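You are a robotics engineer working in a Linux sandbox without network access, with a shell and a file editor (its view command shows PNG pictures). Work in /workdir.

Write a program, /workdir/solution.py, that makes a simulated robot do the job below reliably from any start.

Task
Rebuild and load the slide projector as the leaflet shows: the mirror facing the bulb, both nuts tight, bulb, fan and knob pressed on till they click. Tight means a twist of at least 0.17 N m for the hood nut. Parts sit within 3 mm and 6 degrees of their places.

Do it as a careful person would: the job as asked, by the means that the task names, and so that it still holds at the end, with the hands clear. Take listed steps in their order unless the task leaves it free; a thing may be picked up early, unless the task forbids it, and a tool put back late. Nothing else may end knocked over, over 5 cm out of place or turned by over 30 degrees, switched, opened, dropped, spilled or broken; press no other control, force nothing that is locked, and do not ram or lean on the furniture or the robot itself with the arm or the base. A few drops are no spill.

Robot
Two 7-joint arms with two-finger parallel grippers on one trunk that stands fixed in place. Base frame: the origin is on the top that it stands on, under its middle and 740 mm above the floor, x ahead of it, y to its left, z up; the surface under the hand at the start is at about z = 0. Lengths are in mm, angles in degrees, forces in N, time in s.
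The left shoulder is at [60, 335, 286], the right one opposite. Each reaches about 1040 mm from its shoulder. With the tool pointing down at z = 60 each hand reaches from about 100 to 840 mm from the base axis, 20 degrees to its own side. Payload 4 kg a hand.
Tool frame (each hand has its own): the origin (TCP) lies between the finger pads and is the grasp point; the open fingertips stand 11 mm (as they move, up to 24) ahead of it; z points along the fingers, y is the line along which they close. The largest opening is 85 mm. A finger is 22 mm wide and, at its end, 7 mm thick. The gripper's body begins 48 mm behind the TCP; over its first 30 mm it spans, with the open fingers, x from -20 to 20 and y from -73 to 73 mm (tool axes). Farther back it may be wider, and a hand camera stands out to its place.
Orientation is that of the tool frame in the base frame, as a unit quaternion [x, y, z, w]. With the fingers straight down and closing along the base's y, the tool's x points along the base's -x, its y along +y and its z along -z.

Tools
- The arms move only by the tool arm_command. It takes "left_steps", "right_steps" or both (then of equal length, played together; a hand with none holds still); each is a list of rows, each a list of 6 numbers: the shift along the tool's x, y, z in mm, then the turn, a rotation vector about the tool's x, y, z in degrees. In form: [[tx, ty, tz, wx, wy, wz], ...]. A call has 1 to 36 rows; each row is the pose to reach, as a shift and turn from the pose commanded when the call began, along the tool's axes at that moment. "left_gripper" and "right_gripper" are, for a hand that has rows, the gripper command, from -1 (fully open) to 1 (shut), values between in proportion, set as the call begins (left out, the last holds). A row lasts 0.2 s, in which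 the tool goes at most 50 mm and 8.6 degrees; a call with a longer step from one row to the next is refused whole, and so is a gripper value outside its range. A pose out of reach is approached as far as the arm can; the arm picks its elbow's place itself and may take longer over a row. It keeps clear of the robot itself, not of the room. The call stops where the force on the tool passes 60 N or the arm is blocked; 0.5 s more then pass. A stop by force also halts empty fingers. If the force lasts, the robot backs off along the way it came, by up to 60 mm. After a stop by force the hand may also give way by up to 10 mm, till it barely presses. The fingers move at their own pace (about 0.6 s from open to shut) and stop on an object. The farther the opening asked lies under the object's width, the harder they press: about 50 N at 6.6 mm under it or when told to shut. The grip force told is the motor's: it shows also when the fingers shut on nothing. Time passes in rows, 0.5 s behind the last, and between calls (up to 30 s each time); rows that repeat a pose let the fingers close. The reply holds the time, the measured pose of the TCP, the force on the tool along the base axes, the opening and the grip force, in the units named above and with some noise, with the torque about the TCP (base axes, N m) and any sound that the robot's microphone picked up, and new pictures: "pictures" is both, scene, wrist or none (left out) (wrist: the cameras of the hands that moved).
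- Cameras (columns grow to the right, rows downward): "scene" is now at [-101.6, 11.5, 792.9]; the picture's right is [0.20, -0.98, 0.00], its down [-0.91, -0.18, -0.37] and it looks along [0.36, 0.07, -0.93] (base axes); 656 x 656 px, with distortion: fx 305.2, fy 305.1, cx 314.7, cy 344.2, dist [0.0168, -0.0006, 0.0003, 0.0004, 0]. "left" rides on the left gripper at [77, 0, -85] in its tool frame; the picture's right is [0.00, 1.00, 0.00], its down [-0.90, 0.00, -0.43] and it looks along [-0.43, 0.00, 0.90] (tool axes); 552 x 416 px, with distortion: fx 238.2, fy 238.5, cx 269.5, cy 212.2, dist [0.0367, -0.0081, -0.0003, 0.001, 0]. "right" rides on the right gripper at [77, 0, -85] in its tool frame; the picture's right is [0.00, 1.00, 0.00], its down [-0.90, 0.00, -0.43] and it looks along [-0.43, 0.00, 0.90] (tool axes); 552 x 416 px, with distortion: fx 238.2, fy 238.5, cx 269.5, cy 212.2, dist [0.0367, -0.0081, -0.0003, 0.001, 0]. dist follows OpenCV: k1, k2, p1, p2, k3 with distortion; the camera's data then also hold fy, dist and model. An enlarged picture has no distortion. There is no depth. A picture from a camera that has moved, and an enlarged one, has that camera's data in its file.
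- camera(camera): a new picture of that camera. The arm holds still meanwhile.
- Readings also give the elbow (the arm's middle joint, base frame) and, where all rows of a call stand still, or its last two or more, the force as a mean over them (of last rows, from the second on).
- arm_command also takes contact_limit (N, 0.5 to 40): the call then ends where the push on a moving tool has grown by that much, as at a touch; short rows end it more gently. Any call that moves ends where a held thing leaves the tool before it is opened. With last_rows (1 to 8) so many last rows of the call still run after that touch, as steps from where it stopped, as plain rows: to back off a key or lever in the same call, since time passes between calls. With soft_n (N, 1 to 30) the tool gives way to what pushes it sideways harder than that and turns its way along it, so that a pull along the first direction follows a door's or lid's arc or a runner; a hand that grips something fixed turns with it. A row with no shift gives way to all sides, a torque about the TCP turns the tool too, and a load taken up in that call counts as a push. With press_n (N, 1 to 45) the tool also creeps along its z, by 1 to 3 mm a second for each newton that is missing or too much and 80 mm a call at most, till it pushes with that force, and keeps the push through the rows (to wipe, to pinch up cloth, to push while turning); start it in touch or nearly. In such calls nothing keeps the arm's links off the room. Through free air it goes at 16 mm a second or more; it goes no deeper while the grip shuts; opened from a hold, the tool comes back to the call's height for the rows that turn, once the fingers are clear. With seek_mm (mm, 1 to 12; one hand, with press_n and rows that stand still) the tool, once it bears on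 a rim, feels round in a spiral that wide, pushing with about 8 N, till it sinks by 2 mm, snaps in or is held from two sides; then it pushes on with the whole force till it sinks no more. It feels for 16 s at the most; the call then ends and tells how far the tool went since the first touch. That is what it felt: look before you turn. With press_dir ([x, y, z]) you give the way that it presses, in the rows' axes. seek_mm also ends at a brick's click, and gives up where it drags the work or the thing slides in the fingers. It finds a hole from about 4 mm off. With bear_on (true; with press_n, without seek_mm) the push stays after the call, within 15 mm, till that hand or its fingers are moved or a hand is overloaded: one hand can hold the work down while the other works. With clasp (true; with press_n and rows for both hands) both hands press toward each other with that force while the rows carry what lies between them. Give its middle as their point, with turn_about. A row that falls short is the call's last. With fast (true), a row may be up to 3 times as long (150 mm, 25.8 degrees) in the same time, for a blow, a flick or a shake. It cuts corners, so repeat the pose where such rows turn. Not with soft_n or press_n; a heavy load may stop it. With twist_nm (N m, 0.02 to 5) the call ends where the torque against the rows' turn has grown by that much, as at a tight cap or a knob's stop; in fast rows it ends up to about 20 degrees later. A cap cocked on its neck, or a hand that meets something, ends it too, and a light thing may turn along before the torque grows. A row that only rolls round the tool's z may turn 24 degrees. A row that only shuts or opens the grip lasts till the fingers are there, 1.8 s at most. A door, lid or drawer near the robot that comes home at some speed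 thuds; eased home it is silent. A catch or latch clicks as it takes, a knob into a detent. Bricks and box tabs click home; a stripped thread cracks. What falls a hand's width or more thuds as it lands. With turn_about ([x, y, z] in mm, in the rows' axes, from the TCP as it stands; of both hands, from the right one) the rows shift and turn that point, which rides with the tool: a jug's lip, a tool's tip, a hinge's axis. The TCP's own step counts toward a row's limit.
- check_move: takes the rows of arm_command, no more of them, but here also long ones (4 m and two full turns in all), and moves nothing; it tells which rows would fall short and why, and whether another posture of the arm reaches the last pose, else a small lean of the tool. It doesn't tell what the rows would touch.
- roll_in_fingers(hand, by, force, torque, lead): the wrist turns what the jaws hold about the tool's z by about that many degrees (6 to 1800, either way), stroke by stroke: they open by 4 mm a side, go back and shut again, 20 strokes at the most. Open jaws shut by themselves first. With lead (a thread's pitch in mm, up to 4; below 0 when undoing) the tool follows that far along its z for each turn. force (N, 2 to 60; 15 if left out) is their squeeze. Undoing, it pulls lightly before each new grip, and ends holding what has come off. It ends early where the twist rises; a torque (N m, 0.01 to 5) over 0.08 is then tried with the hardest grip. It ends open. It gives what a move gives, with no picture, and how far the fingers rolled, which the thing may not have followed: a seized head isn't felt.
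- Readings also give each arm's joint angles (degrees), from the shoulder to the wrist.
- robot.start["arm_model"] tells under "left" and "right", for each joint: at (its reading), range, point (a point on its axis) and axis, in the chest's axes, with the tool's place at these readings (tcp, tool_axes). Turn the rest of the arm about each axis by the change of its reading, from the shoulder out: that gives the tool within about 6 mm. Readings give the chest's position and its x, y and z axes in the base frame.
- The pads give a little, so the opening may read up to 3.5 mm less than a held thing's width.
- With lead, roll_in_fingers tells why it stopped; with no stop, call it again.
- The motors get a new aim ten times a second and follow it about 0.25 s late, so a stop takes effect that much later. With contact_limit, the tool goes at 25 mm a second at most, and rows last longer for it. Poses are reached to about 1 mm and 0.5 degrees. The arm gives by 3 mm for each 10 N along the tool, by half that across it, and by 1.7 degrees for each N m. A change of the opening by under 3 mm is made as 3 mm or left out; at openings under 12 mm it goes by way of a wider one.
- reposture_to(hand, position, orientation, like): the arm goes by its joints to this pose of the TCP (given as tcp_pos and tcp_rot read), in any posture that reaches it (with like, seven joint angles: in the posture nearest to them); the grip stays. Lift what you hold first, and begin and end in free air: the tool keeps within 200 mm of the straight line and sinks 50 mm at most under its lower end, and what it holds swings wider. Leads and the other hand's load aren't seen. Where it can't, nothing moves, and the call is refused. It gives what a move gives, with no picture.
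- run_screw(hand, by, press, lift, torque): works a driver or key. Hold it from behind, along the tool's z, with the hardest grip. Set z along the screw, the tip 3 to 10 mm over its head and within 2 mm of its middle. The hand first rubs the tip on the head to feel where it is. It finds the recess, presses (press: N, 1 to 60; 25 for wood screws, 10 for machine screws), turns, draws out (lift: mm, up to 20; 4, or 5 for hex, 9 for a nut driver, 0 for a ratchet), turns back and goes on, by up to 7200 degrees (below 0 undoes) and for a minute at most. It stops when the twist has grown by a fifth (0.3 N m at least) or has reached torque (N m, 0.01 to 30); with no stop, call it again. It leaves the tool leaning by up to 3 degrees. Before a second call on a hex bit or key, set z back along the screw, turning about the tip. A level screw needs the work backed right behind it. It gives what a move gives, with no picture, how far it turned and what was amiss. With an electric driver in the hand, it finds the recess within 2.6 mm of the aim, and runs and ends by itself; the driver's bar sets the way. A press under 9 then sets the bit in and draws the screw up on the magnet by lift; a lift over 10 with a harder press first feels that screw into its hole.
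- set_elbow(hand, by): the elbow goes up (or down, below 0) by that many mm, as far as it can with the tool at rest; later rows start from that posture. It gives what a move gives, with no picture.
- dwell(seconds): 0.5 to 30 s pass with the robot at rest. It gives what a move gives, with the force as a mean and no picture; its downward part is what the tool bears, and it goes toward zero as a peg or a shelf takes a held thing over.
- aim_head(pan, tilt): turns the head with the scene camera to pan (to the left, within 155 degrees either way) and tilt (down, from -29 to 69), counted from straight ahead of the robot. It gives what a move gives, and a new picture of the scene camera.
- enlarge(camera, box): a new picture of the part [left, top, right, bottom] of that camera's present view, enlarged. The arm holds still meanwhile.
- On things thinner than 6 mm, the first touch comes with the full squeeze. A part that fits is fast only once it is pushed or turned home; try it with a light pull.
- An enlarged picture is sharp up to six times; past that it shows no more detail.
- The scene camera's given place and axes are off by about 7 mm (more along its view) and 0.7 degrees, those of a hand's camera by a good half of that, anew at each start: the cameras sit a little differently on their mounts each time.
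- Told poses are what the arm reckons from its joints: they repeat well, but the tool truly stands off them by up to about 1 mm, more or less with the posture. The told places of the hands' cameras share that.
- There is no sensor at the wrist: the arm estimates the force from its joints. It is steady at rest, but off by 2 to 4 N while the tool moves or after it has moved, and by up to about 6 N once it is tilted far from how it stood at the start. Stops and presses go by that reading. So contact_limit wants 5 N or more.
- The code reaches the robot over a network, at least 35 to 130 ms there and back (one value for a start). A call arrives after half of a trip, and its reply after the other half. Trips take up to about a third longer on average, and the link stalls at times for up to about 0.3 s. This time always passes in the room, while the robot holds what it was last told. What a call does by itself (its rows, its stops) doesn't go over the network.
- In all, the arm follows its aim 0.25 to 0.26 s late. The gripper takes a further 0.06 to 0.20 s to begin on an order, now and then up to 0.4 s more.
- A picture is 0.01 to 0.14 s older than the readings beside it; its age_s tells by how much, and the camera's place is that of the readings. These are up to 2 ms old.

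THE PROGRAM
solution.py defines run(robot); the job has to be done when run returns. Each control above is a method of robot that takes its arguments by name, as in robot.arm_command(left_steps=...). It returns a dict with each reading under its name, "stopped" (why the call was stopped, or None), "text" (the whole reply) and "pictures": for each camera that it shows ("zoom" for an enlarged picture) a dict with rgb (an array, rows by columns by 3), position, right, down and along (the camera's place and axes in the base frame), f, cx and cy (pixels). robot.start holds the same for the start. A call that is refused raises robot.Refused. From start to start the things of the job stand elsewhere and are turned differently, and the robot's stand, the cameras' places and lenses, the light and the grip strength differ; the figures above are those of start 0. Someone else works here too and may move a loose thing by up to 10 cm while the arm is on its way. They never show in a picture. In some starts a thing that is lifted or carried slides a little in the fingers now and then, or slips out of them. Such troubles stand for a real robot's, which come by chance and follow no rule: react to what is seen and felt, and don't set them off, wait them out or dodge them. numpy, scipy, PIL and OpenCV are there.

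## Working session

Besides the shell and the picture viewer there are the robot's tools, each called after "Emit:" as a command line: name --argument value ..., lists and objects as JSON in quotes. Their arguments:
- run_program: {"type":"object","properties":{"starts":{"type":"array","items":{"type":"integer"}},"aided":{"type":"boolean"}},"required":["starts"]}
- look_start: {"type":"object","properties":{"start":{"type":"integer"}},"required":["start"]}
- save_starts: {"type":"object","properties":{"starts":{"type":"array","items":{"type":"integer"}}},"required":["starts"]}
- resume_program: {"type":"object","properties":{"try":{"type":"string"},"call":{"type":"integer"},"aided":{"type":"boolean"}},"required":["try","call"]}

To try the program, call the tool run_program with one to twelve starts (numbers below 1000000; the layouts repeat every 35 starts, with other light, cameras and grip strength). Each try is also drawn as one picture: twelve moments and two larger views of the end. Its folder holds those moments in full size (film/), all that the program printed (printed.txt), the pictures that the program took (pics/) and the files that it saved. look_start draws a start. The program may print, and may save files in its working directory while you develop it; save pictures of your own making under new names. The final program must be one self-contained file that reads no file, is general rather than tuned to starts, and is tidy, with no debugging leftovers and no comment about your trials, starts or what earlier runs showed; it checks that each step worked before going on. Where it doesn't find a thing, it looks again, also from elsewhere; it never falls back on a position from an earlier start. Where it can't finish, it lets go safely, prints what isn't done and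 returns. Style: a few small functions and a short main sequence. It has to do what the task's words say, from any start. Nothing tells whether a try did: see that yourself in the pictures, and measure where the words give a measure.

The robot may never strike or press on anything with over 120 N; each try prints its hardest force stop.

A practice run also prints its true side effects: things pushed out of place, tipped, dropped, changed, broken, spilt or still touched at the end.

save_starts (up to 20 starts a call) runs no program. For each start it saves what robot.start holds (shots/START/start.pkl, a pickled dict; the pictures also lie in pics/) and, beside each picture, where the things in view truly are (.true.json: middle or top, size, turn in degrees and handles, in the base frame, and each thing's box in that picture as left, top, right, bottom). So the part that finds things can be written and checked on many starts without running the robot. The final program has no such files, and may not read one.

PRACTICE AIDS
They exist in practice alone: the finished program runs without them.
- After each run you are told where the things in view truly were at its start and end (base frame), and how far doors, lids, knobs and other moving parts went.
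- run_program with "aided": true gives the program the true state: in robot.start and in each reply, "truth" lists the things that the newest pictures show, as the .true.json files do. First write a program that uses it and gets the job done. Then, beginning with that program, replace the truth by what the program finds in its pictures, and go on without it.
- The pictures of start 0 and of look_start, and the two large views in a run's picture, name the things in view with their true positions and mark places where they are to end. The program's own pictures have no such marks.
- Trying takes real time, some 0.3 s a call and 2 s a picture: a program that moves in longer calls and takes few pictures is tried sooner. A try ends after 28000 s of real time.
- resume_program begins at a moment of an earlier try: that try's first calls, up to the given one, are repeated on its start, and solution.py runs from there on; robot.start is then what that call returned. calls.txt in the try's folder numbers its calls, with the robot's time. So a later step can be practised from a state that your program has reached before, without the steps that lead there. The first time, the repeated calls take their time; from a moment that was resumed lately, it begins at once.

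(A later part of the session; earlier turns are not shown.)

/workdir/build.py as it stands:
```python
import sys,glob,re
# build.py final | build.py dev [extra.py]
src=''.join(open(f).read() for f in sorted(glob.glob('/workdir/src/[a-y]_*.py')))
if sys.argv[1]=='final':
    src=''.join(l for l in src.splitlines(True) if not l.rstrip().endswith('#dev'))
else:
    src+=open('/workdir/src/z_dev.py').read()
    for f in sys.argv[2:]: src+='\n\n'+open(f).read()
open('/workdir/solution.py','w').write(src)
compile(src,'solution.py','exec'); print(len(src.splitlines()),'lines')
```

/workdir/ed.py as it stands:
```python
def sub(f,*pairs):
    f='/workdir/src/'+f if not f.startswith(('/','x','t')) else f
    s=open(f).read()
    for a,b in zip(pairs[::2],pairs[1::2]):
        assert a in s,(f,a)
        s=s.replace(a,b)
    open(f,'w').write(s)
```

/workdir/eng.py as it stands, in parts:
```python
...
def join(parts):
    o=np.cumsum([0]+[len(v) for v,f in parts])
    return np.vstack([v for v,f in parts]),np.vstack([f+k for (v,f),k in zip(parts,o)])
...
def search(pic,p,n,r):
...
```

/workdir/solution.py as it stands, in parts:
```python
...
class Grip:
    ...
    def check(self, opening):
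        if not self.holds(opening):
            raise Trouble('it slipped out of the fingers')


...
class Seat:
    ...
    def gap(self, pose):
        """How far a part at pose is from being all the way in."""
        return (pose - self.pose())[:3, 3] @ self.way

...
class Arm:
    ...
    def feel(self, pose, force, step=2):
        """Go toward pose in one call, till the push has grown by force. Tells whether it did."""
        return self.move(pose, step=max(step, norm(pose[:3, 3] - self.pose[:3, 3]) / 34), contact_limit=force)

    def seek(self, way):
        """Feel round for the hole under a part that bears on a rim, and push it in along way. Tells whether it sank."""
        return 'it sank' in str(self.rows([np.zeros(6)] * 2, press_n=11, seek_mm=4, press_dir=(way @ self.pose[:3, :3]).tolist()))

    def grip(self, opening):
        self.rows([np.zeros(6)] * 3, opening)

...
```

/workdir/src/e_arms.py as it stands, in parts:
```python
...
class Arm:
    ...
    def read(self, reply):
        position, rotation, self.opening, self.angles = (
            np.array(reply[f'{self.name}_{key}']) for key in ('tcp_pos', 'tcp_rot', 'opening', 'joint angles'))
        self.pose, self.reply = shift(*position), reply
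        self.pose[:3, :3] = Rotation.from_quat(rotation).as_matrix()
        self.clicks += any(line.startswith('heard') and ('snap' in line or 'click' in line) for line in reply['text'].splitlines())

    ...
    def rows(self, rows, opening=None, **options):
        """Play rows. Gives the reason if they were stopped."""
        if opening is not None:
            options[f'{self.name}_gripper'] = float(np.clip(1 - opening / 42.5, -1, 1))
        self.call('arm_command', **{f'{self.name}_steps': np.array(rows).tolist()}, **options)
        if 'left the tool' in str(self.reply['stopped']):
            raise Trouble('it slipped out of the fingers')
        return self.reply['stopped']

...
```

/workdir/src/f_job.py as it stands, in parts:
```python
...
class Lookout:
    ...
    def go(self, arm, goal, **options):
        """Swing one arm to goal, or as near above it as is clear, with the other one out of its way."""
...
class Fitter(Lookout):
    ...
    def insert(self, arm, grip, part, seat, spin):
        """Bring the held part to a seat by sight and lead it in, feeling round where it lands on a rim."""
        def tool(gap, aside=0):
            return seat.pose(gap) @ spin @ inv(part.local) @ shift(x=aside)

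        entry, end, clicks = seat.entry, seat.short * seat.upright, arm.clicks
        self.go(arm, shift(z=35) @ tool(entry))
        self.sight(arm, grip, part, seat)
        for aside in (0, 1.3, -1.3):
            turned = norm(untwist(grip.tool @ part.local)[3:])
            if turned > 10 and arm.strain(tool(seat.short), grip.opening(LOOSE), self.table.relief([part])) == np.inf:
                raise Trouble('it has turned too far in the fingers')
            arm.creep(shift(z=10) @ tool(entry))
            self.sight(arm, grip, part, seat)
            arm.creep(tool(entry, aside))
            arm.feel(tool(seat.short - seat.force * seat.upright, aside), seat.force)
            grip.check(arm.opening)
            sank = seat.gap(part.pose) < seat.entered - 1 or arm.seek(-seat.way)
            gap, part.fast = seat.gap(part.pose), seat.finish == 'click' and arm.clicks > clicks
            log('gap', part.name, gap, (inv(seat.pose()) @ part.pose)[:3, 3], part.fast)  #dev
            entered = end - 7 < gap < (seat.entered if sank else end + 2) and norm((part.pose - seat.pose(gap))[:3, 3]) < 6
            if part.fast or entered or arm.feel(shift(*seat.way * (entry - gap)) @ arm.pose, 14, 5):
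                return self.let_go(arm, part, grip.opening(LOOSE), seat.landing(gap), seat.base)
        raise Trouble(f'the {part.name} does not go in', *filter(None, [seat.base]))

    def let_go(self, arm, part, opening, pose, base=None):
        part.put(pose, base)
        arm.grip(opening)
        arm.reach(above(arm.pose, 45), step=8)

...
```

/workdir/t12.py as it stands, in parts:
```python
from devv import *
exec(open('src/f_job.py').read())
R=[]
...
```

```bash
cd /workdir && grep -B9 -A12 "^trouble mirror" runs/049_start246/log.txt | sed -e 's/arm_command//' | cut -c1-330; ./sm 049 | cut -c1-900
```

```text
truth err(tool) [ 1.43  0.44 -1.39] tilt 0 mine 0.28 
there body 0.73 [-0.08  0.26  0.41  0.01] 
pin body 0.73 [-0.03  0.01  0.03  0.  ] [23]
   #176 t=488.7  right 3 [ 1.  -0.4  9.2 -0.3 -0.1 -0.3] {'contact_limit': 10} -> [241.6, 116.9, 119.4] F[-0.8, 1.1, -2.9] o46.0 q[72 35  6 95 -3 50 25] 
   #177 t=490.9  right 19 [ 0.  -0.3 35.8  0.3 -0.2 -0.2] {'contact_limit': 12} -> [242.1, 116.5, 113.3] F[-0.6, 0.2, -2.9] o46.0 q[71 35  5 95 -4 49 26] ["stopped in row 8 (right hand): the force on the tool changed by as much as was asked; the commanded pose now lies on the row's line, as far along as the tool got"]
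   #178 t=509.5  right 2 [0. 0. 0. 0. 0. 0.] {'press_n': 11, 'seek_mm': 4, 'press_dir': [0.00153542183946225, -0.004130848893787371, 0.9999902892364517]} -> [242.7, 115.0, 93.7] F[-12.3, 6.5, 5.0] o46.0 q[69 37  3 97 -3 46 25] ['the right tool went since the first touch: [0.9, -0.6, 0.1]']
gap mirror -1.95 [ 1.57  0.58 -1.95] False 
   #179 t=511.3  right 3 [0. 0. 0. 0. 0. 0.] {'right_gripper': -0.24705882352941178} -> [242.6, 115.1, 93.7] F[0.7, 1.4, -2.1] o52.8 q[69 37  3 97 -3 46 25] 
   #180 t=513.3  right 7 [  0.3   0.  -45.    0.   -0.   -0. ]  -> [251.1, 110.0, 134.6] F[0.0, 0.4, -1.2] o52.8 q[69 33  4 95 -2 52 23] 
trouble mirror the right arm did not get there: it fell short [] 
   #181 t=514.6  right 3 [0. 0. 0. 0. 0. 0.] {'right_gripper': -0.4070588235294117} -> [251.1, 109.9, 134.4] F[-0.1, 0.4, -1.4] o59.5 q[69 33  4 95 -2 52 23] 
   #182 t=516.6  right 7 [  0.    0.7 -85.6  -0.    0.    0. ]  -> [251.2, 109.2, 220.0] F[-0.4, 1.2, -1.0] o59.5 q[69 27  4 88 -1 65 22] 
   #183 t=520.5  right 12 [-27.5 -48.2  -7.9   0.5  -0.2  49.6] {'right_gripper': -1.0} -> [201.9, 84.1, 227.1] F[1.2, 1.3, -1.8] o85.2 q[ 82  22  14  95  -6  64 -27] 
   #185 t=524.0  right 14 [ 70.8  33.7  -3.8  15.8 -27.4  58.8] {'right_gripper': -1.0} -> [278.8, 101.4, 231.6] F[-1.1, 0.2, -2.0] o85.2 q[ 58  35  22  82 -38  84 -50] 
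   #187 t=526.8  right 10 [-40.7   3.8  19.3 -11.5  14.8 -27.9] {'right_gripper': -1.0} -> [235.7, 114.6, 235.6] F[0.3, -1.8, -3.0] o85.2 q[ 71  33  18  78 -21  82 -42] 
locate mirror 1.15 1.29 [242.6 115.5  63.3  -0.    0.2 -89.1] [24]
match mirror 1.15 [242.6 115.5  63.3  -0.    0.2 -89.1] 
marks mirror [0.89 0.76 0.89 0.77 0.9  0.78 0.9  0.76] 
==== checkpoint mirror call 188 cpu 132.61 
   #189 t=536.5  right 27 [ -72.3  716.  -154.7    7.1   14.1   55.2]  -> [304.0, -599.0, 402.5] F[0.4, 0.4, -1.1] o85.2 q[ 7 10 67 84 -9 92 12] 
   #190 t=540.2 reposture_to right    -> [299.9, -599.9, 399.9] F[-0.8, -1.8, -1.7] o85.2 q[-46   6   3  83   0  91   1] 
   #191 t=542.8  left 10 [-129.2  229.1   31.2   -8.4   -0.7    6.3] {'left_gripper': -1.0} -> [383.4, 350.9, 368.0] F[-0.5, 0.3, 1.0] o84.8 q[-26  -1 -15  97  -8  80 -30] 
049_start206  L1.30 L1.30 #77| fan:l0 g-0.3 p16:-0.5 p30:-1.6! #99| bulb:l12* g-1.0 L1.17 bulb:r8 g-0.6 p16:1.0 p30:-0.0! #144| mirr:l8 g-0.4 i1.41 #163| REV[] rear:r0 g-3.3 i0.98 #194| heat:l16 g-0.1 p16:-0.4 #215| fron:l16 g0.0 i0.90 #232| REV[] hood:l0 g0.2 i1.05 #257| rear:r2 <<rear nut it slipped out of the fingers []>> L1.29 rear:r16* g-0.4 L1.22 rear:l13 g6.1 T0.0 #333| fron:r2 g5.9 T0.0 #362| knob:r0 g2.9 p16:2.3 p30:2.3 p40:0.9! #386| lens:r14 g15.2 #410| maga:r2* g0.3 L1.36 maga:l0 g1.1 i1.06 #452| whit:r4 g-0.0 i1.18 #472| blue:l0 g-0.7 i1.08 #491| yell:l1 g-0.4 i1.10 #509| gree:l0 g0.0 i0.76 #526| red:l0 g-1.0 i0.93 #544| oran:l0 g-0.2 i1.25 #561| REV[] REV[] #577|
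049_start241  L1.30 L1.27 #76| fan:l0 g-0.0 p16:0.1 p30:-1.0! #98| bulb:l12* g-0.9 L1.24 bulb:r8 g-0.2 p16:1.2 p30:-0.2! #143| mirr:l8 g-0.3 i1.35 #161| REV[] rear:l2 g-0.1 i1.13 #191| heat:l16 g-0.2 p16:-0.1 #210| fron:r16 g-1.1 i0.92 #231| REV[] hood:l0 g-0.5 i1.06 #258| rear:r2 g6.0 T-0.0 #286| fron:r0 g4.0 T-0.0 #314| knob:r0 g2.6 p16:2.2 p30:1.0! #337| lens:r14 g15.6 #361| maga:r2* g0.5 L1.27 maga:l0 g3.0 i1.29 #402| whit:l0 g-0.1 i1.15 #419| blue:l0 g-0.3 i1.01 #436| yell:l1 g-0.5 i1.13 #454| gree:l0 g-0.0 i0.92 #471| red:l0 g-0.0 i0.88 #489| oran:l0 g-3.1 i1.04 #507| REV[] REV[] #522|
049_start246  L0.76 L1.29 L1.21 L1.17 #90| fan:l0 g1.0 p16:1.6 p30:0.4! #111| bulb:r4* g-1.4 L1.29 bulb:r8 g-0.5 p16:0.6 p30:-0.6! #164| mirr:r0 g-1.9 <<mirror the right arm did not get there: it fell short []>> L1.15 #188| REV[] rear:r14 g-2.2 i1.02 #219| heat:l16 g-0.2 p16:0.6 #240| fron:l16 g-0.0 i0.86 #257| REV[] hood:l1 g-0.7 i1.11 #282| rear:r2 g7.1 T-0.0 #308| fron:r0 g5.9 T-0.0 #333| knob:r0 g0.8 p16:0.3 p30:-0.6! #355| lens:r13 g-0.9 #378| maga:l0 g3.1 i1.08 #396| whit:l0 g-0.3 i1.12 #413| blue:l0 g-0.4 i1.07 #430| yell:l0 g-0.7 i1.14 #447| gree:l0 g0.1 i0.96 #465| red:l0 g0.1 i0.85 #482| oran:l0 g0.6 i1.11 #499| REV[] REV[] #515|
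049_start248  L1.22 L1.14 #75| fan:r0 g1.6 p16:1.0 p30:1.0 p40:0.1! #100| bulb:l4* g-0.8 L1.05 bulb:r8 g-0.6 p16:1.1 p30:-0.4! #150| mirr:l4 g-0.3 i1.41 #170| REV[] rear:l0 g-0.1 i1.13 #195| heat:l16 g0.0 p16:1.9 p30:1.8 p40:1.9 #217| fron:l16 g0.0 i0.88 #234| REV[] hood:l5 g-1.5 i1.10 #259| rear:r2 g6.0 T0.0 #289| fron:r1 g5.2 T-0.0 #314| knob:r0 g2.6 p16:2.2 p30:2.2 p40:1.0! #338| lens:r4 g16.4 #358| maga:r0 g1.7 i1.13 #375| whit:l0 g-0.9 i1.15 #394| blue:l0 g-0.4 i0.98 #411| yell:l0 g-0.4 i1.06 #428| gree:l0 g-3.3 i0.81 #446| red:l0 g-0.3 i0.82 #463| oran:l0 g-0.5 i1.18 #480| REV[] REV[] #496|
049_start249  L1.22 L1.17 #75| fan:r2 g0.2 p16:-0.1 p30:-1.3! #99| bulb:r12* g-0.5 L1.20 bulb:l8 g-0.8 p16:-0.4! #147| mirr:r2 g-2.0 i1.28 #167| REV[] rear:l2 g-0.6 i1.12 #196| heat:l16 g11.8 p16:-0.7 #215| fron:l16 g16.4 g17.6 g-0.6 i1.09 #244| REV[] hood:l5 <<hood the body is not where it was ['body']>> L1.33 L1.14 hood:l1 g0.6 i1.13 #303| rear:l1 g6.6 T0.0 #330| fron:r2 g6.1 T0.0 #358| knob:r0 g2.3 p16:2.0 p30:2.0 p40:1.2! #382| lens:r4 g15.6 #405| maga:l0 g1.7 i1.31 #425| whit:l0 g-0.2 i1.11 #443| blue:l0 g-0.0 i1.04 #460| yell:l0 g-0.3 i0.96 #478| gree:l0 g-0.1 i0.88 #495| red:l0 g-0.7 i0.98 #513| oran:l0 g-0.7 i1.20 #531| REV[] REV[] #548|
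049_start252  L1.22 L1.26 #75| fan:l0 g0.8 p16:0.1 p30:-0.9! #96| bulb:l0 g-0.3 p16:0.3 p30:-0.6! #122| mirr:l29 <<mirror it slipped out of the fingers []>> L1.28 mirr:l1 g-1.1 i1.39 #155| REV[] rear:l0 g-0.7 i1.18 #184| heat:l14 g-0.2 p16:-1.0 #203| fron:l14 g0.1 i1.00 #221| REV[] hood:l1 g-0.1 i1.11 #244| rear:l0 g5.5 T-0.0 #270| fron:r2 g5.8 T-0.0 #299| knob:r0 g1.4 p16:0.6! #319| lens:l4 g16.2 #340| maga:r0 g2.8 i1.19 #359| whit:r0 g-0.2 i0.83 #376| blue:r0 g0.2 i0.91 #393| yell:l2 g-0.2 i0.89 #413| gree:r0 <<green slide it slipped out of the fingers []>> L0.98 gree:l2 g-0.0 i0.79 #451| red:l0 g-0.2 i0.86 #468| oran:r0 g-0.0 i1.08 #488| REV[] REV[] #505|
```

```bash
cd /workdir && python3 - <<'EOF'
import glob,re,numpy as np
n=0
def P(l): 
    m=re.search(r'-> \[([^\]]*)\] F\[([^\]]*)\]',l); return [np.array(eval(g)) for g in m.groups()]
for f in sorted(glob.glob('runs/04[3-9]_start*/log.txt')):
    L=open(f).read().splitlines()
    for i,l in enumerate(L):
        n+=l.startswith('gap ')
        if 'seek_mm' in l:
            (p0,f0),(p1,f1)=P(L[i-1]),P(l); went=re.search(r'touch: (\[[^\]]*\])',l)
            nxt=[x for x in L[i+1:i+5] if '->' in x]; d=(P(nxt[1])[0]-P(nxt[0])[0]).round() if len(nxt)>1 else ''
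            print(f[5:17].ljust(13),L[i+1][4:26].split('[')[0].ljust(22),'F0',f0.round(),'dz',round(p1[2]-p0[2],1),'went',went and went.group(1),'SANK' if 'it sank' in l else re.sub(r'.*stopped[^:]*: ','',l)[:25] if 'stopped' in l else '-','F',f1.round(),'next',d)
print(n)
EOF
```

```text
045_start129  fan -1.35              F0 [-1.  3.  1.] dz -9.7 went [-2.4, 1.8, -9.6] SANK F [-2.  2. -0.] next [ 0.  0. 45.]
045_start130  bulb 0.49              F0 [0. 0. 3.] dz -6.2 went [-1.2, -0.8, -6.5] SANK F [ 1. -0.  2.] next [ 0. -0. 45.]
045_start130  front condenser -1.49  F0 [-0.  1. -0.] dz -18.6 went [-2.9, -1.5, -18.6] SANK F [0. 1. 2.] next [-1.  1. 45.]
045_start130  rear nut 5.67          F0 [-2. -1.  1.] dz -7.8 went [-1.5, 1.9, -7.7] SANK F [ 0. -3. -1.] next [ 1. -0. 45.]
045_start145  front condenser 16.60  F0 [-1.  1.  2.] dz -2.3 went [3.6, 2.4, -2.3] - F [-7.  2. 10.] next [-6.  0. 15.]
045_start145  front condenser -0.18  F0 [-2.  1. -0.] dz -18.9 went [1.0, 3.1, -18.9] SANK F [-1. -0.  1.] next [-1.  0. 45.]
045_start156  rear nut 5.64          F0 [0. 0. 1.] dz -6.8 went [-2.1, -0.3, -7.1] SANK F [ 1. -0.  1.] next [-0. -0. 45.]
045_start98/  rear condenser -1.34   F0 [ 1. -2.  1.] dz -19.6 went [-0.9, 1.4, 0.5] - F [  2. -14.   7.] next [-2. 10. 40.]
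045_start98/  rear nut 6.09          F0 [-0. -1.  2.] dz -7.1 went [1.3, -0.7, -7.1] SANK F [ 1. -1.  1.] next [-1.  0. 45.]
049_start206  fan -0.31              F0 [-1. -1.  1.] dz -8.3 went [-1.3, 0.4, -0.1] - F [ 1.  1. 10.] next [-2.  1. 40.]
049_start206  rear condenser -3.37   F0 [0. 1. 2.] dz -20.1 went [1.5, -1.5, -20.0] SANK F [0. 0. 2.] next [ 0.  0. 45.]
049_start206  rear nut 6.18          F0 [-1. -1.  0.] dz -7.2 went [-1.6, -0.6, -7.2] SANK F [-2. -2.  1.] next [ 0.  1. 45.]
049_start206  magazine 1.18          F0 [ 0. -1.  1.] dz -7.1 went [0.9, 3.1, -7.0] SANK F [-2.  1.  2.] next [ 1.  1. 45.]
049_start241  fan -0.04              F0 [ 1. -1.  1.] dz -9.6 went [-0.4, 2.3, -9.6] SANK F [0. 0. 2.] next [ 0. -0. 45.]
049_start241  rear nut 6.03          F0 [ 1.  0. -0.] dz -6.9 went [-2.1, -0.2, -7.1] SANK F [ 1. -1. -1.] next [ 0.  0. 45.]
049_start241  front nut 4.09         F0 [ 2. -1. -1.] dz -8.1 went [0.6, 0.4, -1.1] - F [4. 2. 6.] next [-2. -1. 41.]
049_start241  orange slide -3.18     F0 [ 2. -0.  2.] dz -21.7 went [-2.2, 2.1, -21.9] SANK F [ 2. -0.  4.] next [ 0.  0. 45.]
049_start246  mirror -1.95           F0 [-1.  0. -3.] dz -19.6 went [0.9, -0.6, 0.1] - F [-12.   6.   5.] next [ 8. -5. 41.]
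049_start246  lens -0.96             F0 [-1.  1. -2.] dz 0.0 went [-1.0, 1.1, 0.5] - F [-1. -8.  0.] next [-0.  5. 46.]
049_start248  fan 1.63               F0 [-1. -1.  1.] dz -8.1 went [-0.7, -1.5, 0.4] SANK F [-0.  1.  3.] next [ 0. -1. 45.]
049_start248  green slide -3.34      F0 [ 0. -0.  2.] dz -22.2 went [0.7, 1.8, -22.0] SANK F [2. 2. 0.] next [-0. -0. 45.]
049_start249  fan 0.24               F0 [-0.  2.  0.] dz -8.3 went [-0.5, -0.5, -8.6] SANK F [-1.  0.  2.] next [-0.  0. 45.]
049_start249  front condenser 16.48  F0 [-1.  1.  2.] dz -2.1 went [-1.4, 0.8, -1.6] - F [ 2. -1.  6.] next [ 3. -2. 14.]
049_start249  front condenser 17.69  F0 [0. 1. 4.] dz -0.2 went [-0.1, -3.8, -0.2] - F [3. 3. 7.] next [-0.  6. 11.]
049_start249  rear nut 6.66          F0 [0. 0. 2.] dz -7.0 went [1.7, 0.2, -7.0] SANK F [1. 0. 3.] next [ 0. -0. 45.]
049_start252  knob 1.40              F0 [-0.  0.  0.] dz -8.5 went [0.4, -0.9, -8.8] SANK F [-0. -1.  2.] next [ 0.  1. 45.]
289
```

```bash
cd /workdir && python3 - <<'EOF'
from ed import sub
sub('f_job.py','''            arm.feel(tool(seat.short - seat.force * seat.upright, aside), seat.force)
            grip.check(arm.opening)
            sank = seat.gap(part.pose) < seat.entered - 1 or arm.seek(-seat.way)
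''','''            sank = self.lead_in(arm, grip, part, seat, tool(seat.short - seat.force * seat.upright, aside))
''','''    def let_go(self, arm, part,''','''    def lead_in(self, arm, grip, part, seat, goal):
        """Move the held part toward goal, feeling round if it keeps landing on a rim. Tells whether it sank into its seat."""
        for _ in range(2):
            arm.feel(goal, seat.force)
            grip.check(arm.opening)
            if seat.gap(part.pose) < seat.entered - 1:
                return True
        return arm.seek(-seat.way)

    def let_go(self, arm, part,''','''"""Bring the held part to a seat by sight and lead it in, feeling round where it lands on a rim."""''','''"""Bring the held part to a seat by sight and lead it in, aiming a little aside if it doesn't go."""''')
EOF
python3 build.py final && awk 'length>140' solution.py; python3 -c "import solution" && sed -n '/def insert/,/def let_go/p' solution.py
```

```text
1592 lines
    def insert(self, arm, grip, part, seat, spin):
        """Bring the held part to a seat by sight and lead it in, aiming a little aside if it doesn't go."""
        def tool(gap, aside=0):
            return seat.pose(gap) @ spin @ inv(part.local) @ shift(x=aside)

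        entry, end, clicks = seat.entry, seat.short * seat.upright, arm.clicks
        self.go(arm, shift(z=35) @ tool(entry))
        self.sight(arm, grip, part, seat)
        for aside in (0, 1.3, -1.3):
            turned = norm(untwist(grip.tool @ part.local)[3:])
            if turned > 10 and arm.strain(tool(seat.short), grip.opening(LOOSE), self.table.relief([part])) == np.inf:
                raise Trouble('it has turned too far in the fingers')
            arm.creep(shift(z=10) @ tool(entry))
            self.sight(arm, grip, part, seat)
            arm.creep(tool(entry, aside))
            sank = self.lead_in(arm, grip, part, seat, tool(seat.short - seat.force * seat.upright, aside))
            gap, part.fast = seat.gap(part.pose), seat.finish == 'click' and arm.clicks > clicks
            entered = end - 7 < gap < (seat.entered if sank else end + 2) and norm((part.pose - seat.pose(gap))[:3, 3]) < 6
            if part.fast or entered or arm.feel(shift(*seat.way * (entry - gap)) @ arm.pose, 14, 5):
                return self.let_go(arm, part, grip.opening(LOOSE), seat.landing(gap), seat.base)
        raise Trouble(f'the {part.name} does not go in', *filter(None, [seat.base]))

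    def lead_in(self, arm, grip, part, seat, goal):
        """Move the held part toward goal, feeling round if it keeps landing on a rim. Tells whether it sank into its seat."""
        for _ in range(2):
            arm.feel(goal, seat.force)
            grip.check(arm.opening)
            if seat.gap(part.pose) < seat.entered - 1:
                return True
        return arm.seek(-seat.way)

    def let_go(self, arm, part, opening, pose, base=None):
```

Emit:
run_program --starts '[238,244,250,256,262,268]'

```text
start 238: the program ran to its end; ended at 1856 s after 590 calls; force stops 0; side effects: none; picture: runs/051_start238/film.png
truly, at the start (base frame, mm): projector body middle [245.0, 81.0, 58.0], turned 166.0 degrees; red-framed mirror middle [307.0, 408.0, 29.0], turned -91.0 degrees; condenser lens middle [308.0, 480.0, 29.0], turned -91.0 degrees; green heat filter middle [307.0, 444.0, 29.0], turned -91.0 degrees; condenser lens middle [306.0, 372.0, 29.0], turned -91.0 degrees; lamp hood middle [511.0, 422.0, 40.0], turned 79.0 degrees; projection lens middle [593.0, -249.0, 23.0], turned 82.0 degrees; slide magazine middle [60.0, -178.0, 13.0], turned 60.0 degrees; white photo slide middle [283.0, -280.0, 31.0], turned -110.0 degrees; blue photo slide middle [316.0, -190.0, 31.0], turned -110.0 degrees; yellow photo slide middle [261.0, -340.0, 31.0], turned -110.0 degrees; green photo slide middle [305.0, -220.0, 31.0], turned -110.0 degrees; red photo slide middle [272.0, -310.0, 31.0], turned -110.0 degrees; orange photo slide middle [294.0, -250.0, 31.0], turned -110.0 degrees; projector bulb middle [238.0, 259.0, 9.0], turned 75.0 degrees; orange fan middle [145.0, 267.0, 16.0], turned -109.0 degrees
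truly, at the end (base frame, mm): projector body middle [245.0, 81.0, 58.0], turned 166.0 degrees; red-framed mirror middle [309.0, 24.0, 63.0], turned 166.0 degrees; condenser lens middle [208.0, 49.0, 63.0], turned 166.0 degrees; green heat filter middle [231.0, 43.0, 63.0], turned 166.0 degrees; condenser lens middle [255.0, 37.0, 63.0], turned 166.0 degrees; lamp hood middle [286.0, 28.0, 80.0], turned 166.0 degrees; projection lens middle [137.0, 66.0, 64.0], turned 166.0 degrees; slide magazine middle [293.0, 126.0, 53.0], turned -14.0 degrees; white photo slide middle [337.0, 115.0, 69.0], turned -14.0 degrees; blue photo slide middle [320.0, 119.0, 69.0], turned -14.0 degrees; yellow photo slide middle [302.0, 123.0, 69.0], turned -14.0 degrees; green photo slide middle [285.0, 128.0, 69.0], turned -14.0 degrees; red photo slide middle [267.0, 132.0, 69.0], turned -14.0 degrees; orange photo slide middle [250.0, 137.0, 69.0], turned -14.0 degrees; projector bulb middle [282.0, 30.0, 63.0], turned 57.0 degrees; focus knob middle [161.0, 158.0, 53.0], turned 173.0 degrees
lens: the lens is out of reach
lens: the lens is out of reach

start 244: the program ran to its end; ended at 1549 s after 489 calls; force stops 0; side effects: none; picture: runs/051_start244/film.png
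truly, at the start (base frame, mm): projector body middle [261.0, 83.0, 58.0], turned -24.0 degrees; red-framed mirror middle [264.0, 332.0, 29.0], turned -90.0 degrees; condenser lens middle [264.0, 404.0, 29.0], turned -90.0 degrees; green heat filter middle [264.0, 368.0, 29.0], turned -90.0 degrees; condenser lens middle [264.0, 296.0, 29.0], turned -90.0 degrees; lamp hood middle [515.0, 412.0, 40.0], turned 68.0 degrees; projection lens middle [568.0, -237.0, 23.0], turned -166.0 degrees; slide magazine middle [345.0, -191.0, 13.0], turned -92.0 degrees; white photo slide middle [206.0, -248.0, 31.0], turned -104.0 degrees; blue photo slide middle [229.0, -154.0, 31.0], turned -104.0 degrees; yellow photo slide middle [191.0, -310.0, 31.0], turned -104.0 degrees; green photo slide middle [221.0, -186.0, 31.0], turned -104.0 degrees; red photo slide middle [199.0, -279.0, 31.0], turned -104.0 degrees; orange photo slide middle [214.0, -217.0, 31.0], turned -104.0 degrees; projector bulb middle [357.0, 436.0, 9.0], turned -16.0 degrees; orange fan middle [195.0, 368.0, 16.0], turned 89.0 degrees
truly, at the end (base frame, mm): projector body middle [261.0, 83.0, 58.0], turned -24.0 degrees; red-framed mirror middle [208.0, 151.0, 63.0], turned -24.0 degrees; condenser lens middle [259.0, 127.0, 63.0], turned 156.0 degrees; green heat filter middle [281.0, 118.0, 63.0], turned 156.0 degrees; condenser lens middle [303.0, 108.0, 63.0], turned -24.0 degrees; lamp hood middle [231.0, 141.0, 80.0], turned -24.0 degrees; projection lens middle [370.0, 79.0, 64.0], turned -24.0 degrees; slide magazine middle [207.0, 45.0, 53.0], turned -24.0 degrees; white photo slide middle [167.0, 64.0, 69.0], turned 156.0 degrees; blue photo slide middle [183.0, 56.0, 69.0], turned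 -24.0 degrees; yellow photo slide middle [199.0, 49.0, 69.0], turned 156.0 degrees; green photo slide middle [216.0, 42.0, 69.0], turned -24.0 degrees; red photo slide middle [232.0, 35.0, 69.0], turned -23.0 degrees; orange photo slide middle [249.0, 28.0, 69.0], turned 156.0 degrees; projector bulb middle [234.0, 139.0, 63.0], turned 65.0 degrees; focus knob middle [331.0, -8.0, 53.0], turned -14.0 degrees

start 250: the program ran to its end; ended at 1668 s after 523 calls; force stops 0; side effects: none; picture: runs/051_start250/film.png
truly, at the start (base frame, mm): projector body middle [248.0, 57.0, 58.0], turned 176.0 degrees; red-framed mirror middle [248.0, 377.0, 29.0], turned -112.0 degrees; condenser lens middle [275.0, 444.0, 29.0], turned -112.0 degrees; green heat filter middle [261.0, 410.0, 29.0], turned -112.0 degrees; condenser lens middle [235.0, 344.0, 29.0], turned -112.0 degrees; lamp hood middle [594.0, 387.0, 40.0], turned 36.0 degrees; projection lens middle [409.0, -401.0, 23.0], turned -73.0 degrees; slide magazine middle [273.0, -150.0, 13.0], turned -115.0 degrees; white photo slide middle [154.0, -222.0, 31.0], turned -83.0 degrees; blue photo slide middle [143.0, -127.0, 31.0], turned -83.0 degrees; yellow photo slide middle [162.0, -286.0, 31.0], turned -83.0 degrees; green photo slide middle [147.0, -159.0, 31.0], turned -83.0 degrees; red photo slide middle [158.0, -254.0, 31.0], turned -83.0 degrees; orange photo slide middle [151.0, -190.0, 31.0], turned -83.0 degrees; projector bulb middle [310.0, 209.0, 9.0], turned -72.0 degrees; orange fan middle [109.0, 244.0, 16.0], turned 54.0 degrees
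truly, at the end (base frame, mm): projector body middle [248.0, 57.0, 58.0], turned 176.0 degrees; red-framed mirror middle [321.0, 11.0, 63.0], turned 176.0 degrees; condenser lens middle [265.0, 16.0, 63.0], turned 176.0 degrees; green heat filter middle [241.0, 18.0, 63.0], turned 176.0 degrees; condenser lens middle [217.0, 20.0, 63.0], turned 176.0 degrees; lamp hood middle [297.0, 13.0, 80.0], turned 176.0 degrees; projection lens middle [144.0, 25.0, 64.0], turned 176.0 degrees; slide magazine middle [287.0, 111.0, 53.0], turned -4.0 degrees; white photo slide middle [332.0, 107.0, 69.0], turned 176.0 degrees; blue photo slide middle [314.0, 109.0, 69.0], turned -4.0 degrees; yellow photo slide middle [296.0, 111.0, 69.0], turned 176.0 degrees; green photo slide middle [277.0, 112.0, 69.0], turned -4.0 degrees; red photo slide middle [260.0, 114.0, 69.0], turned -5.0 degrees; orange photo slide middle [242.0, 114.0, 69.0], turned -5.0 degrees; projector bulb middle [293.0, 14.0, 63.0], turned 53.0 degrees; focus knob middle [152.0, 120.0, 53.0], turned 175.0 degrees
fan: the fan is not in the fingers

start 256: the program ran to its end; ended at 1747 s after 539 calls; force stops 0; side effects: none; picture: runs/051_start256/film.png
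truly, at the start (base frame, mm): projector body middle [249.0, 85.0, 58.0], turned -7.0 degrees; red-framed mirror middle [246.0, 384.0, 29.0], turned -93.0 degrees; condenser lens middle [249.0, 456.0, 29.0], turned -93.0 degrees; green heat filter middle [248.0, 420.0, 29.0], turned -93.0 degrees; condenser lens middle [244.0, 348.0, 29.0], turned -93.0 degrees; lamp hood middle [550.0, 369.0, 40.0], turned -154.0 degrees; projection lens middle [465.0, 40.0, 23.0], turned 103.0 degrees; slide magazine middle [500.0, -282.0, 13.0], turned 84.0 degrees; white photo slide middle [327.0, -296.0, 31.0], turned -73.0 degrees; blue photo slide middle [299.0, -204.0, 31.0], turned -73.0 degrees; yellow photo slide middle [345.0, -357.0, 31.0], turned -73.0 degrees; green photo slide middle [308.0, -235.0, 31.0], turned -73.0 degrees; red photo slide middle [336.0, -327.0, 31.0], turned -73.0 degrees; orange photo slide middle [317.0, -265.0, 31.0], turned -73.0 degrees; projector bulb middle [291.0, 255.0, 9.0], turned 171.0 degrees; orange fan middle [378.0, 439.0, 16.0], turned 87.0 degrees
truly, at the end (base frame, mm): projector body middle [249.0, 85.0, 58.0], turned -7.0 degrees; green heat filter middle [258.0, 124.0, 63.0], turned 174.0 degrees; condenser lens middle [281.0, 121.0, 63.0], turned 173.0 degrees; lamp hood middle [202.0, 130.0, 80.0], turned -6.0 degrees; projection lens middle [355.0, 113.0, 64.0], turned -7.0 degrees; slide magazine middle [209.0, 34.0, 53.0], turned -7.0 degrees; white photo slide middle [164.0, 39.0, 69.0], turned -7.0 degrees; blue photo slide middle [182.0, 37.0, 69.0], turned -7.0 degrees; yellow photo slide middle [200.0, 35.0, 69.0], turned -7.0 degrees; green photo slide middle [218.0, 33.0, 69.0], turned -7.0 degrees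; red photo slide middle [236.0, 31.0, 69.0], turned -7.0 degrees; orange photo slide middle [253.0, 29.0, 69.0], turned -7.0 degrees; focus knob middle [342.0, 19.0, 53.0], turned -69.0 degrees; hood nut middle [125.0, 174.0, 109.0], turned -54.0 degrees; hood nut middle [265.0, 86.0, 109.0], turned -28.0 degrees; lens rack middle [246.0, 402.0, 10.0], turned -93.0 degrees
magazine: it slipped out of the fingers

start 262: the program ran to its end; ended at 1641 s after 513 calls; force stops 0; side effects: none; picture: runs/051_start262/film.png
truly, at the start (base frame, mm): projector body middle [251.0, 75.0, 58.0], turned -142.0 degrees; red-framed mirror middle [252.0, 381.0, 29.0], turned -92.0 degrees; condenser lens middle [254.0, 453.0, 29.0], turned -92.0 degrees; green heat filter middle [253.0, 417.0, 29.0], turned -92.0 degrees; condenser lens middle [251.0, 345.0, 29.0], turned -92.0 degrees; lamp hood middle [544.0, 412.0, 40.0], turned -55.0 degrees; projection lens middle [531.0, -262.0, 23.0], turned -129.0 degrees; slide magazine middle [362.0, -218.0, 13.0], turned 77.0 degrees; white photo slide middle [245.0, -233.0, 31.0], turned -102.0 degrees; blue photo slide middle [266.0, -139.0, 31.0], turned -102.0 degrees; yellow photo slide middle [231.0, -295.0, 31.0], turned -102.0 degrees; green photo slide middle [259.0, -170.0, 31.0], turned -102.0 degrees; red photo slide middle [238.0, -264.0, 31.0], turned -102.0 degrees; orange photo slide middle [252.0, -201.0, 31.0], turned -102.0 degrees; projector bulb middle [159.0, 329.0, 9.0], turned -50.0 degrees; orange fan middle [397.0, 521.0, 16.0], turned 15.0 degrees
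truly, at the end (base frame, mm): projector body middle [251.0, 76.0, 58.0], turned -142.0 degrees; red-framed mirror middle [335.0, 91.0, 63.0], turned -142.0 degrees; condenser lens middle [292.0, 56.0, 63.0], turned -142.0 degrees; green heat filter middle [272.0, 42.0, 63.0], turned -143.0 degrees; condenser lens middle [253.0, 27.0, 63.0], turned -142.0 degrees; lamp hood middle [317.0, 76.0, 80.0], turned -142.0 degrees; projection lens middle [195.0, -18.0, 64.0], turned -142.0 degrees; slide magazine middle [245.0, 142.0, 53.0], turned -142.0 degrees; white photo slide middle [281.0, 170.0, 69.0], turned 38.0 degrees; blue photo slide middle [267.0, 159.0, 69.0], turned -142.0 degrees; yellow photo slide middle [252.0, 148.0, 69.0], turned 38.0 degrees; green photo slide middle [238.0, 136.0, 69.0], turned 38.0 degrees; red photo slide middle [224.0, 125.0, 69.0], turned 38.0 degrees; orange photo slide middle [210.0, 114.0, 69.0], turned -142.0 degrees; projector bulb middle [313.0, 74.0, 63.0], turned -40.0 degrees; orange fan middle [366.0, 115.0, 60.0], turned -52.0 degrees
rear nut: it slipped out of the fingers

start 268: the program ran to its end; ended at 1607 s after 486 calls; force stops 0; side effects: none; picture: runs/051_start268/film.png
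truly, at the start (base frame, mm): projector body middle [361.0, 168.0, 58.0], turned 78.0 degrees; red-framed mirror middle [186.0, 440.0, 29.0], turned -78.0 degrees; condenser lens middle [171.0, 511.0, 29.0], turned -78.0 degrees; green heat filter middle [178.0, 475.0, 29.0], turned -78.0 degrees; condenser lens middle [193.0, 405.0, 29.0], turned -78.0 degrees; lamp hood middle [515.0, 505.0, 40.0], turned 44.0 degrees; projection lens middle [468.0, -225.0, 23.0], turned -2.0 degrees; slide magazine middle [367.0, -123.0, 13.0], turned -79.0 degrees; white photo slide middle [263.0, -151.0, 31.0], turned -94.0 degrees; blue photo slide middle [270.0, -55.0, 31.0], turned -94.0 degrees; yellow photo slide middle [259.0, -215.0, 31.0], turned -94.0 degrees; green photo slide middle [268.0, -87.0, 31.0], turned -94.0 degrees; red photo slide middle [261.0, -183.0, 31.0], turned -94.0 degrees; orange photo slide middle [266.0, -119.0, 31.0], turned -94.0 degrees; projector bulb middle [287.0, 505.0, 9.0], turned -118.0 degrees; orange fan middle [164.0, 199.0, 16.0], turned -84.0 degrees
truly, at the end (base frame, mm): projector body middle [361.0, 167.0, 58.0], turned 78.0 degrees; red-framed mirror middle [307.0, 101.0, 63.0], turned 78.0 degrees; condenser lens middle [327.0, 203.0, 63.0], turned -101.0 degrees; green heat filter middle [322.0, 179.0, 63.0], turned -101.0 degrees; condenser lens middle [318.0, 156.0, 63.0], turned -102.0 degrees; lamp hood middle [310.0, 125.0, 80.0], turned 78.0 degrees; projection lens middle [342.0, 274.0, 64.0], turned 78.0 degrees; slide magazine middle [408.0, 123.0, 53.0], turned -102.0 degrees; white photo slide middle [398.0, 79.0, 69.0], turned -102.0 degrees; blue photo slide middle [402.0, 97.0, 69.0], turned -102.0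 degrees; yellow photo slide middle [406.0, 114.0, 69.0], turned -102.0 degrees; green photo slide middle [409.0, 132.0, 69.0], turned -102.0 degrees; red photo slide middle [413.0, 150.0, 69.0], turned -102.0 degrees; orange photo slide middle [417.0, 167.0, 69.0], turned -102.0 degrees; projector bulb middle [312.0, 128.0, 63.0], turned -33.0 degrees; orange fan middle [298.0, 63.0, 60.0], turned -56.0 degrees
```

```bash
cd /workdir; cp solution.py solution_051.py; python3 endsheet.py 051_start238 051_start244 051_start250 051_start256 051_start262 051_start268; for k in 238 244 250 256 262 268; do grep -c roll_in runs/051_start$k/calls.txt; done | tr '\n' ' '; python3 - <<'EOF'
import glob,os
run='051_start238'
calls=[l.split() for l in open(f'runs/{run}/calls.txt') if l[0].isdigit()]
pics=sorted(int(os.path.basename(f).split('_')[0]) for f in glob.glob(f'runs/{run}/pics/*_zoom.png'))
it=iter(pics); out=[]; prev=0
for c in calls:
    n,t,name=int(c[0]),float(c[1]),c[-1]
    s=f'{n}:{t-prev:.0f}'+({'arm_command':'','enlarge':'E','roll_in_fingers':'ROLL','set_elbow':'el','reposture_to':'rep'}.get(name,name)); prev=t
    if name=='enlarge': s=f'[{next(it)}]'
    out.append((n,s))
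print(' '.join(s for n,s in out if 330<=n<=460))
EOF
```

```text
6 6 6 6 6 6 330:2 331:3 332:3 333:3 334:3 335:2 336:9 337:1 [386] 339:3 340:2 341:2 342:2 343:3 344:8 345:8 346:2 [396] 348:4 [398] 350:2 351:4 352:1 353:2 354:2 355:2 356:4 [406] 358:4 [408] 360:3 [410] 362:12 363:4 [413] 365:4 [415] 367:3 368:2 369:2 [420] 371:5 372:1 373:3 374:3 [425] 376:5 [427] 378:4 379:2el 380:3 [431] 382:10 383:2 384:2el [435] 386:3 387:3 [438] 389:3 390:2 391:2 [442] 393:9 394:4 395:7 [447] 397:3 398:2 399:2 400:2 401:4 402:3 [454] 404:4 [456] 406:2 407:4 408:1 409:2 410:2 411:3 412:4 413:2 414:14 415:8 [467] 417:4 418:2el 419:1 420:2 421:2 422:3 423:8 424:2 [477] 426:3 [479] 428:2 429:2 430:1 431:2 432:3 [485] 434:4 [487] 436:4 [489] 438:10 439:3 [492] 441:4 442:1 443:2 444:2 445:3 446:5 447:5 [500] 449:4 [502] 451:3 452:2 453:2 454:1 455:2 456:2 [510] 458:4 459:3 460:3rep
```

View /workdir/tmp/m.jpg

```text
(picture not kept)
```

```bash
cd /workdir && cmp solution.py solution_051.py && wc -l solution.py && ls runs | tail -8
```

```text
1592 solution.py
049_start252
050_start206
051_start238
051_start244
051_start250
051_start256
051_start262
051_start268
```

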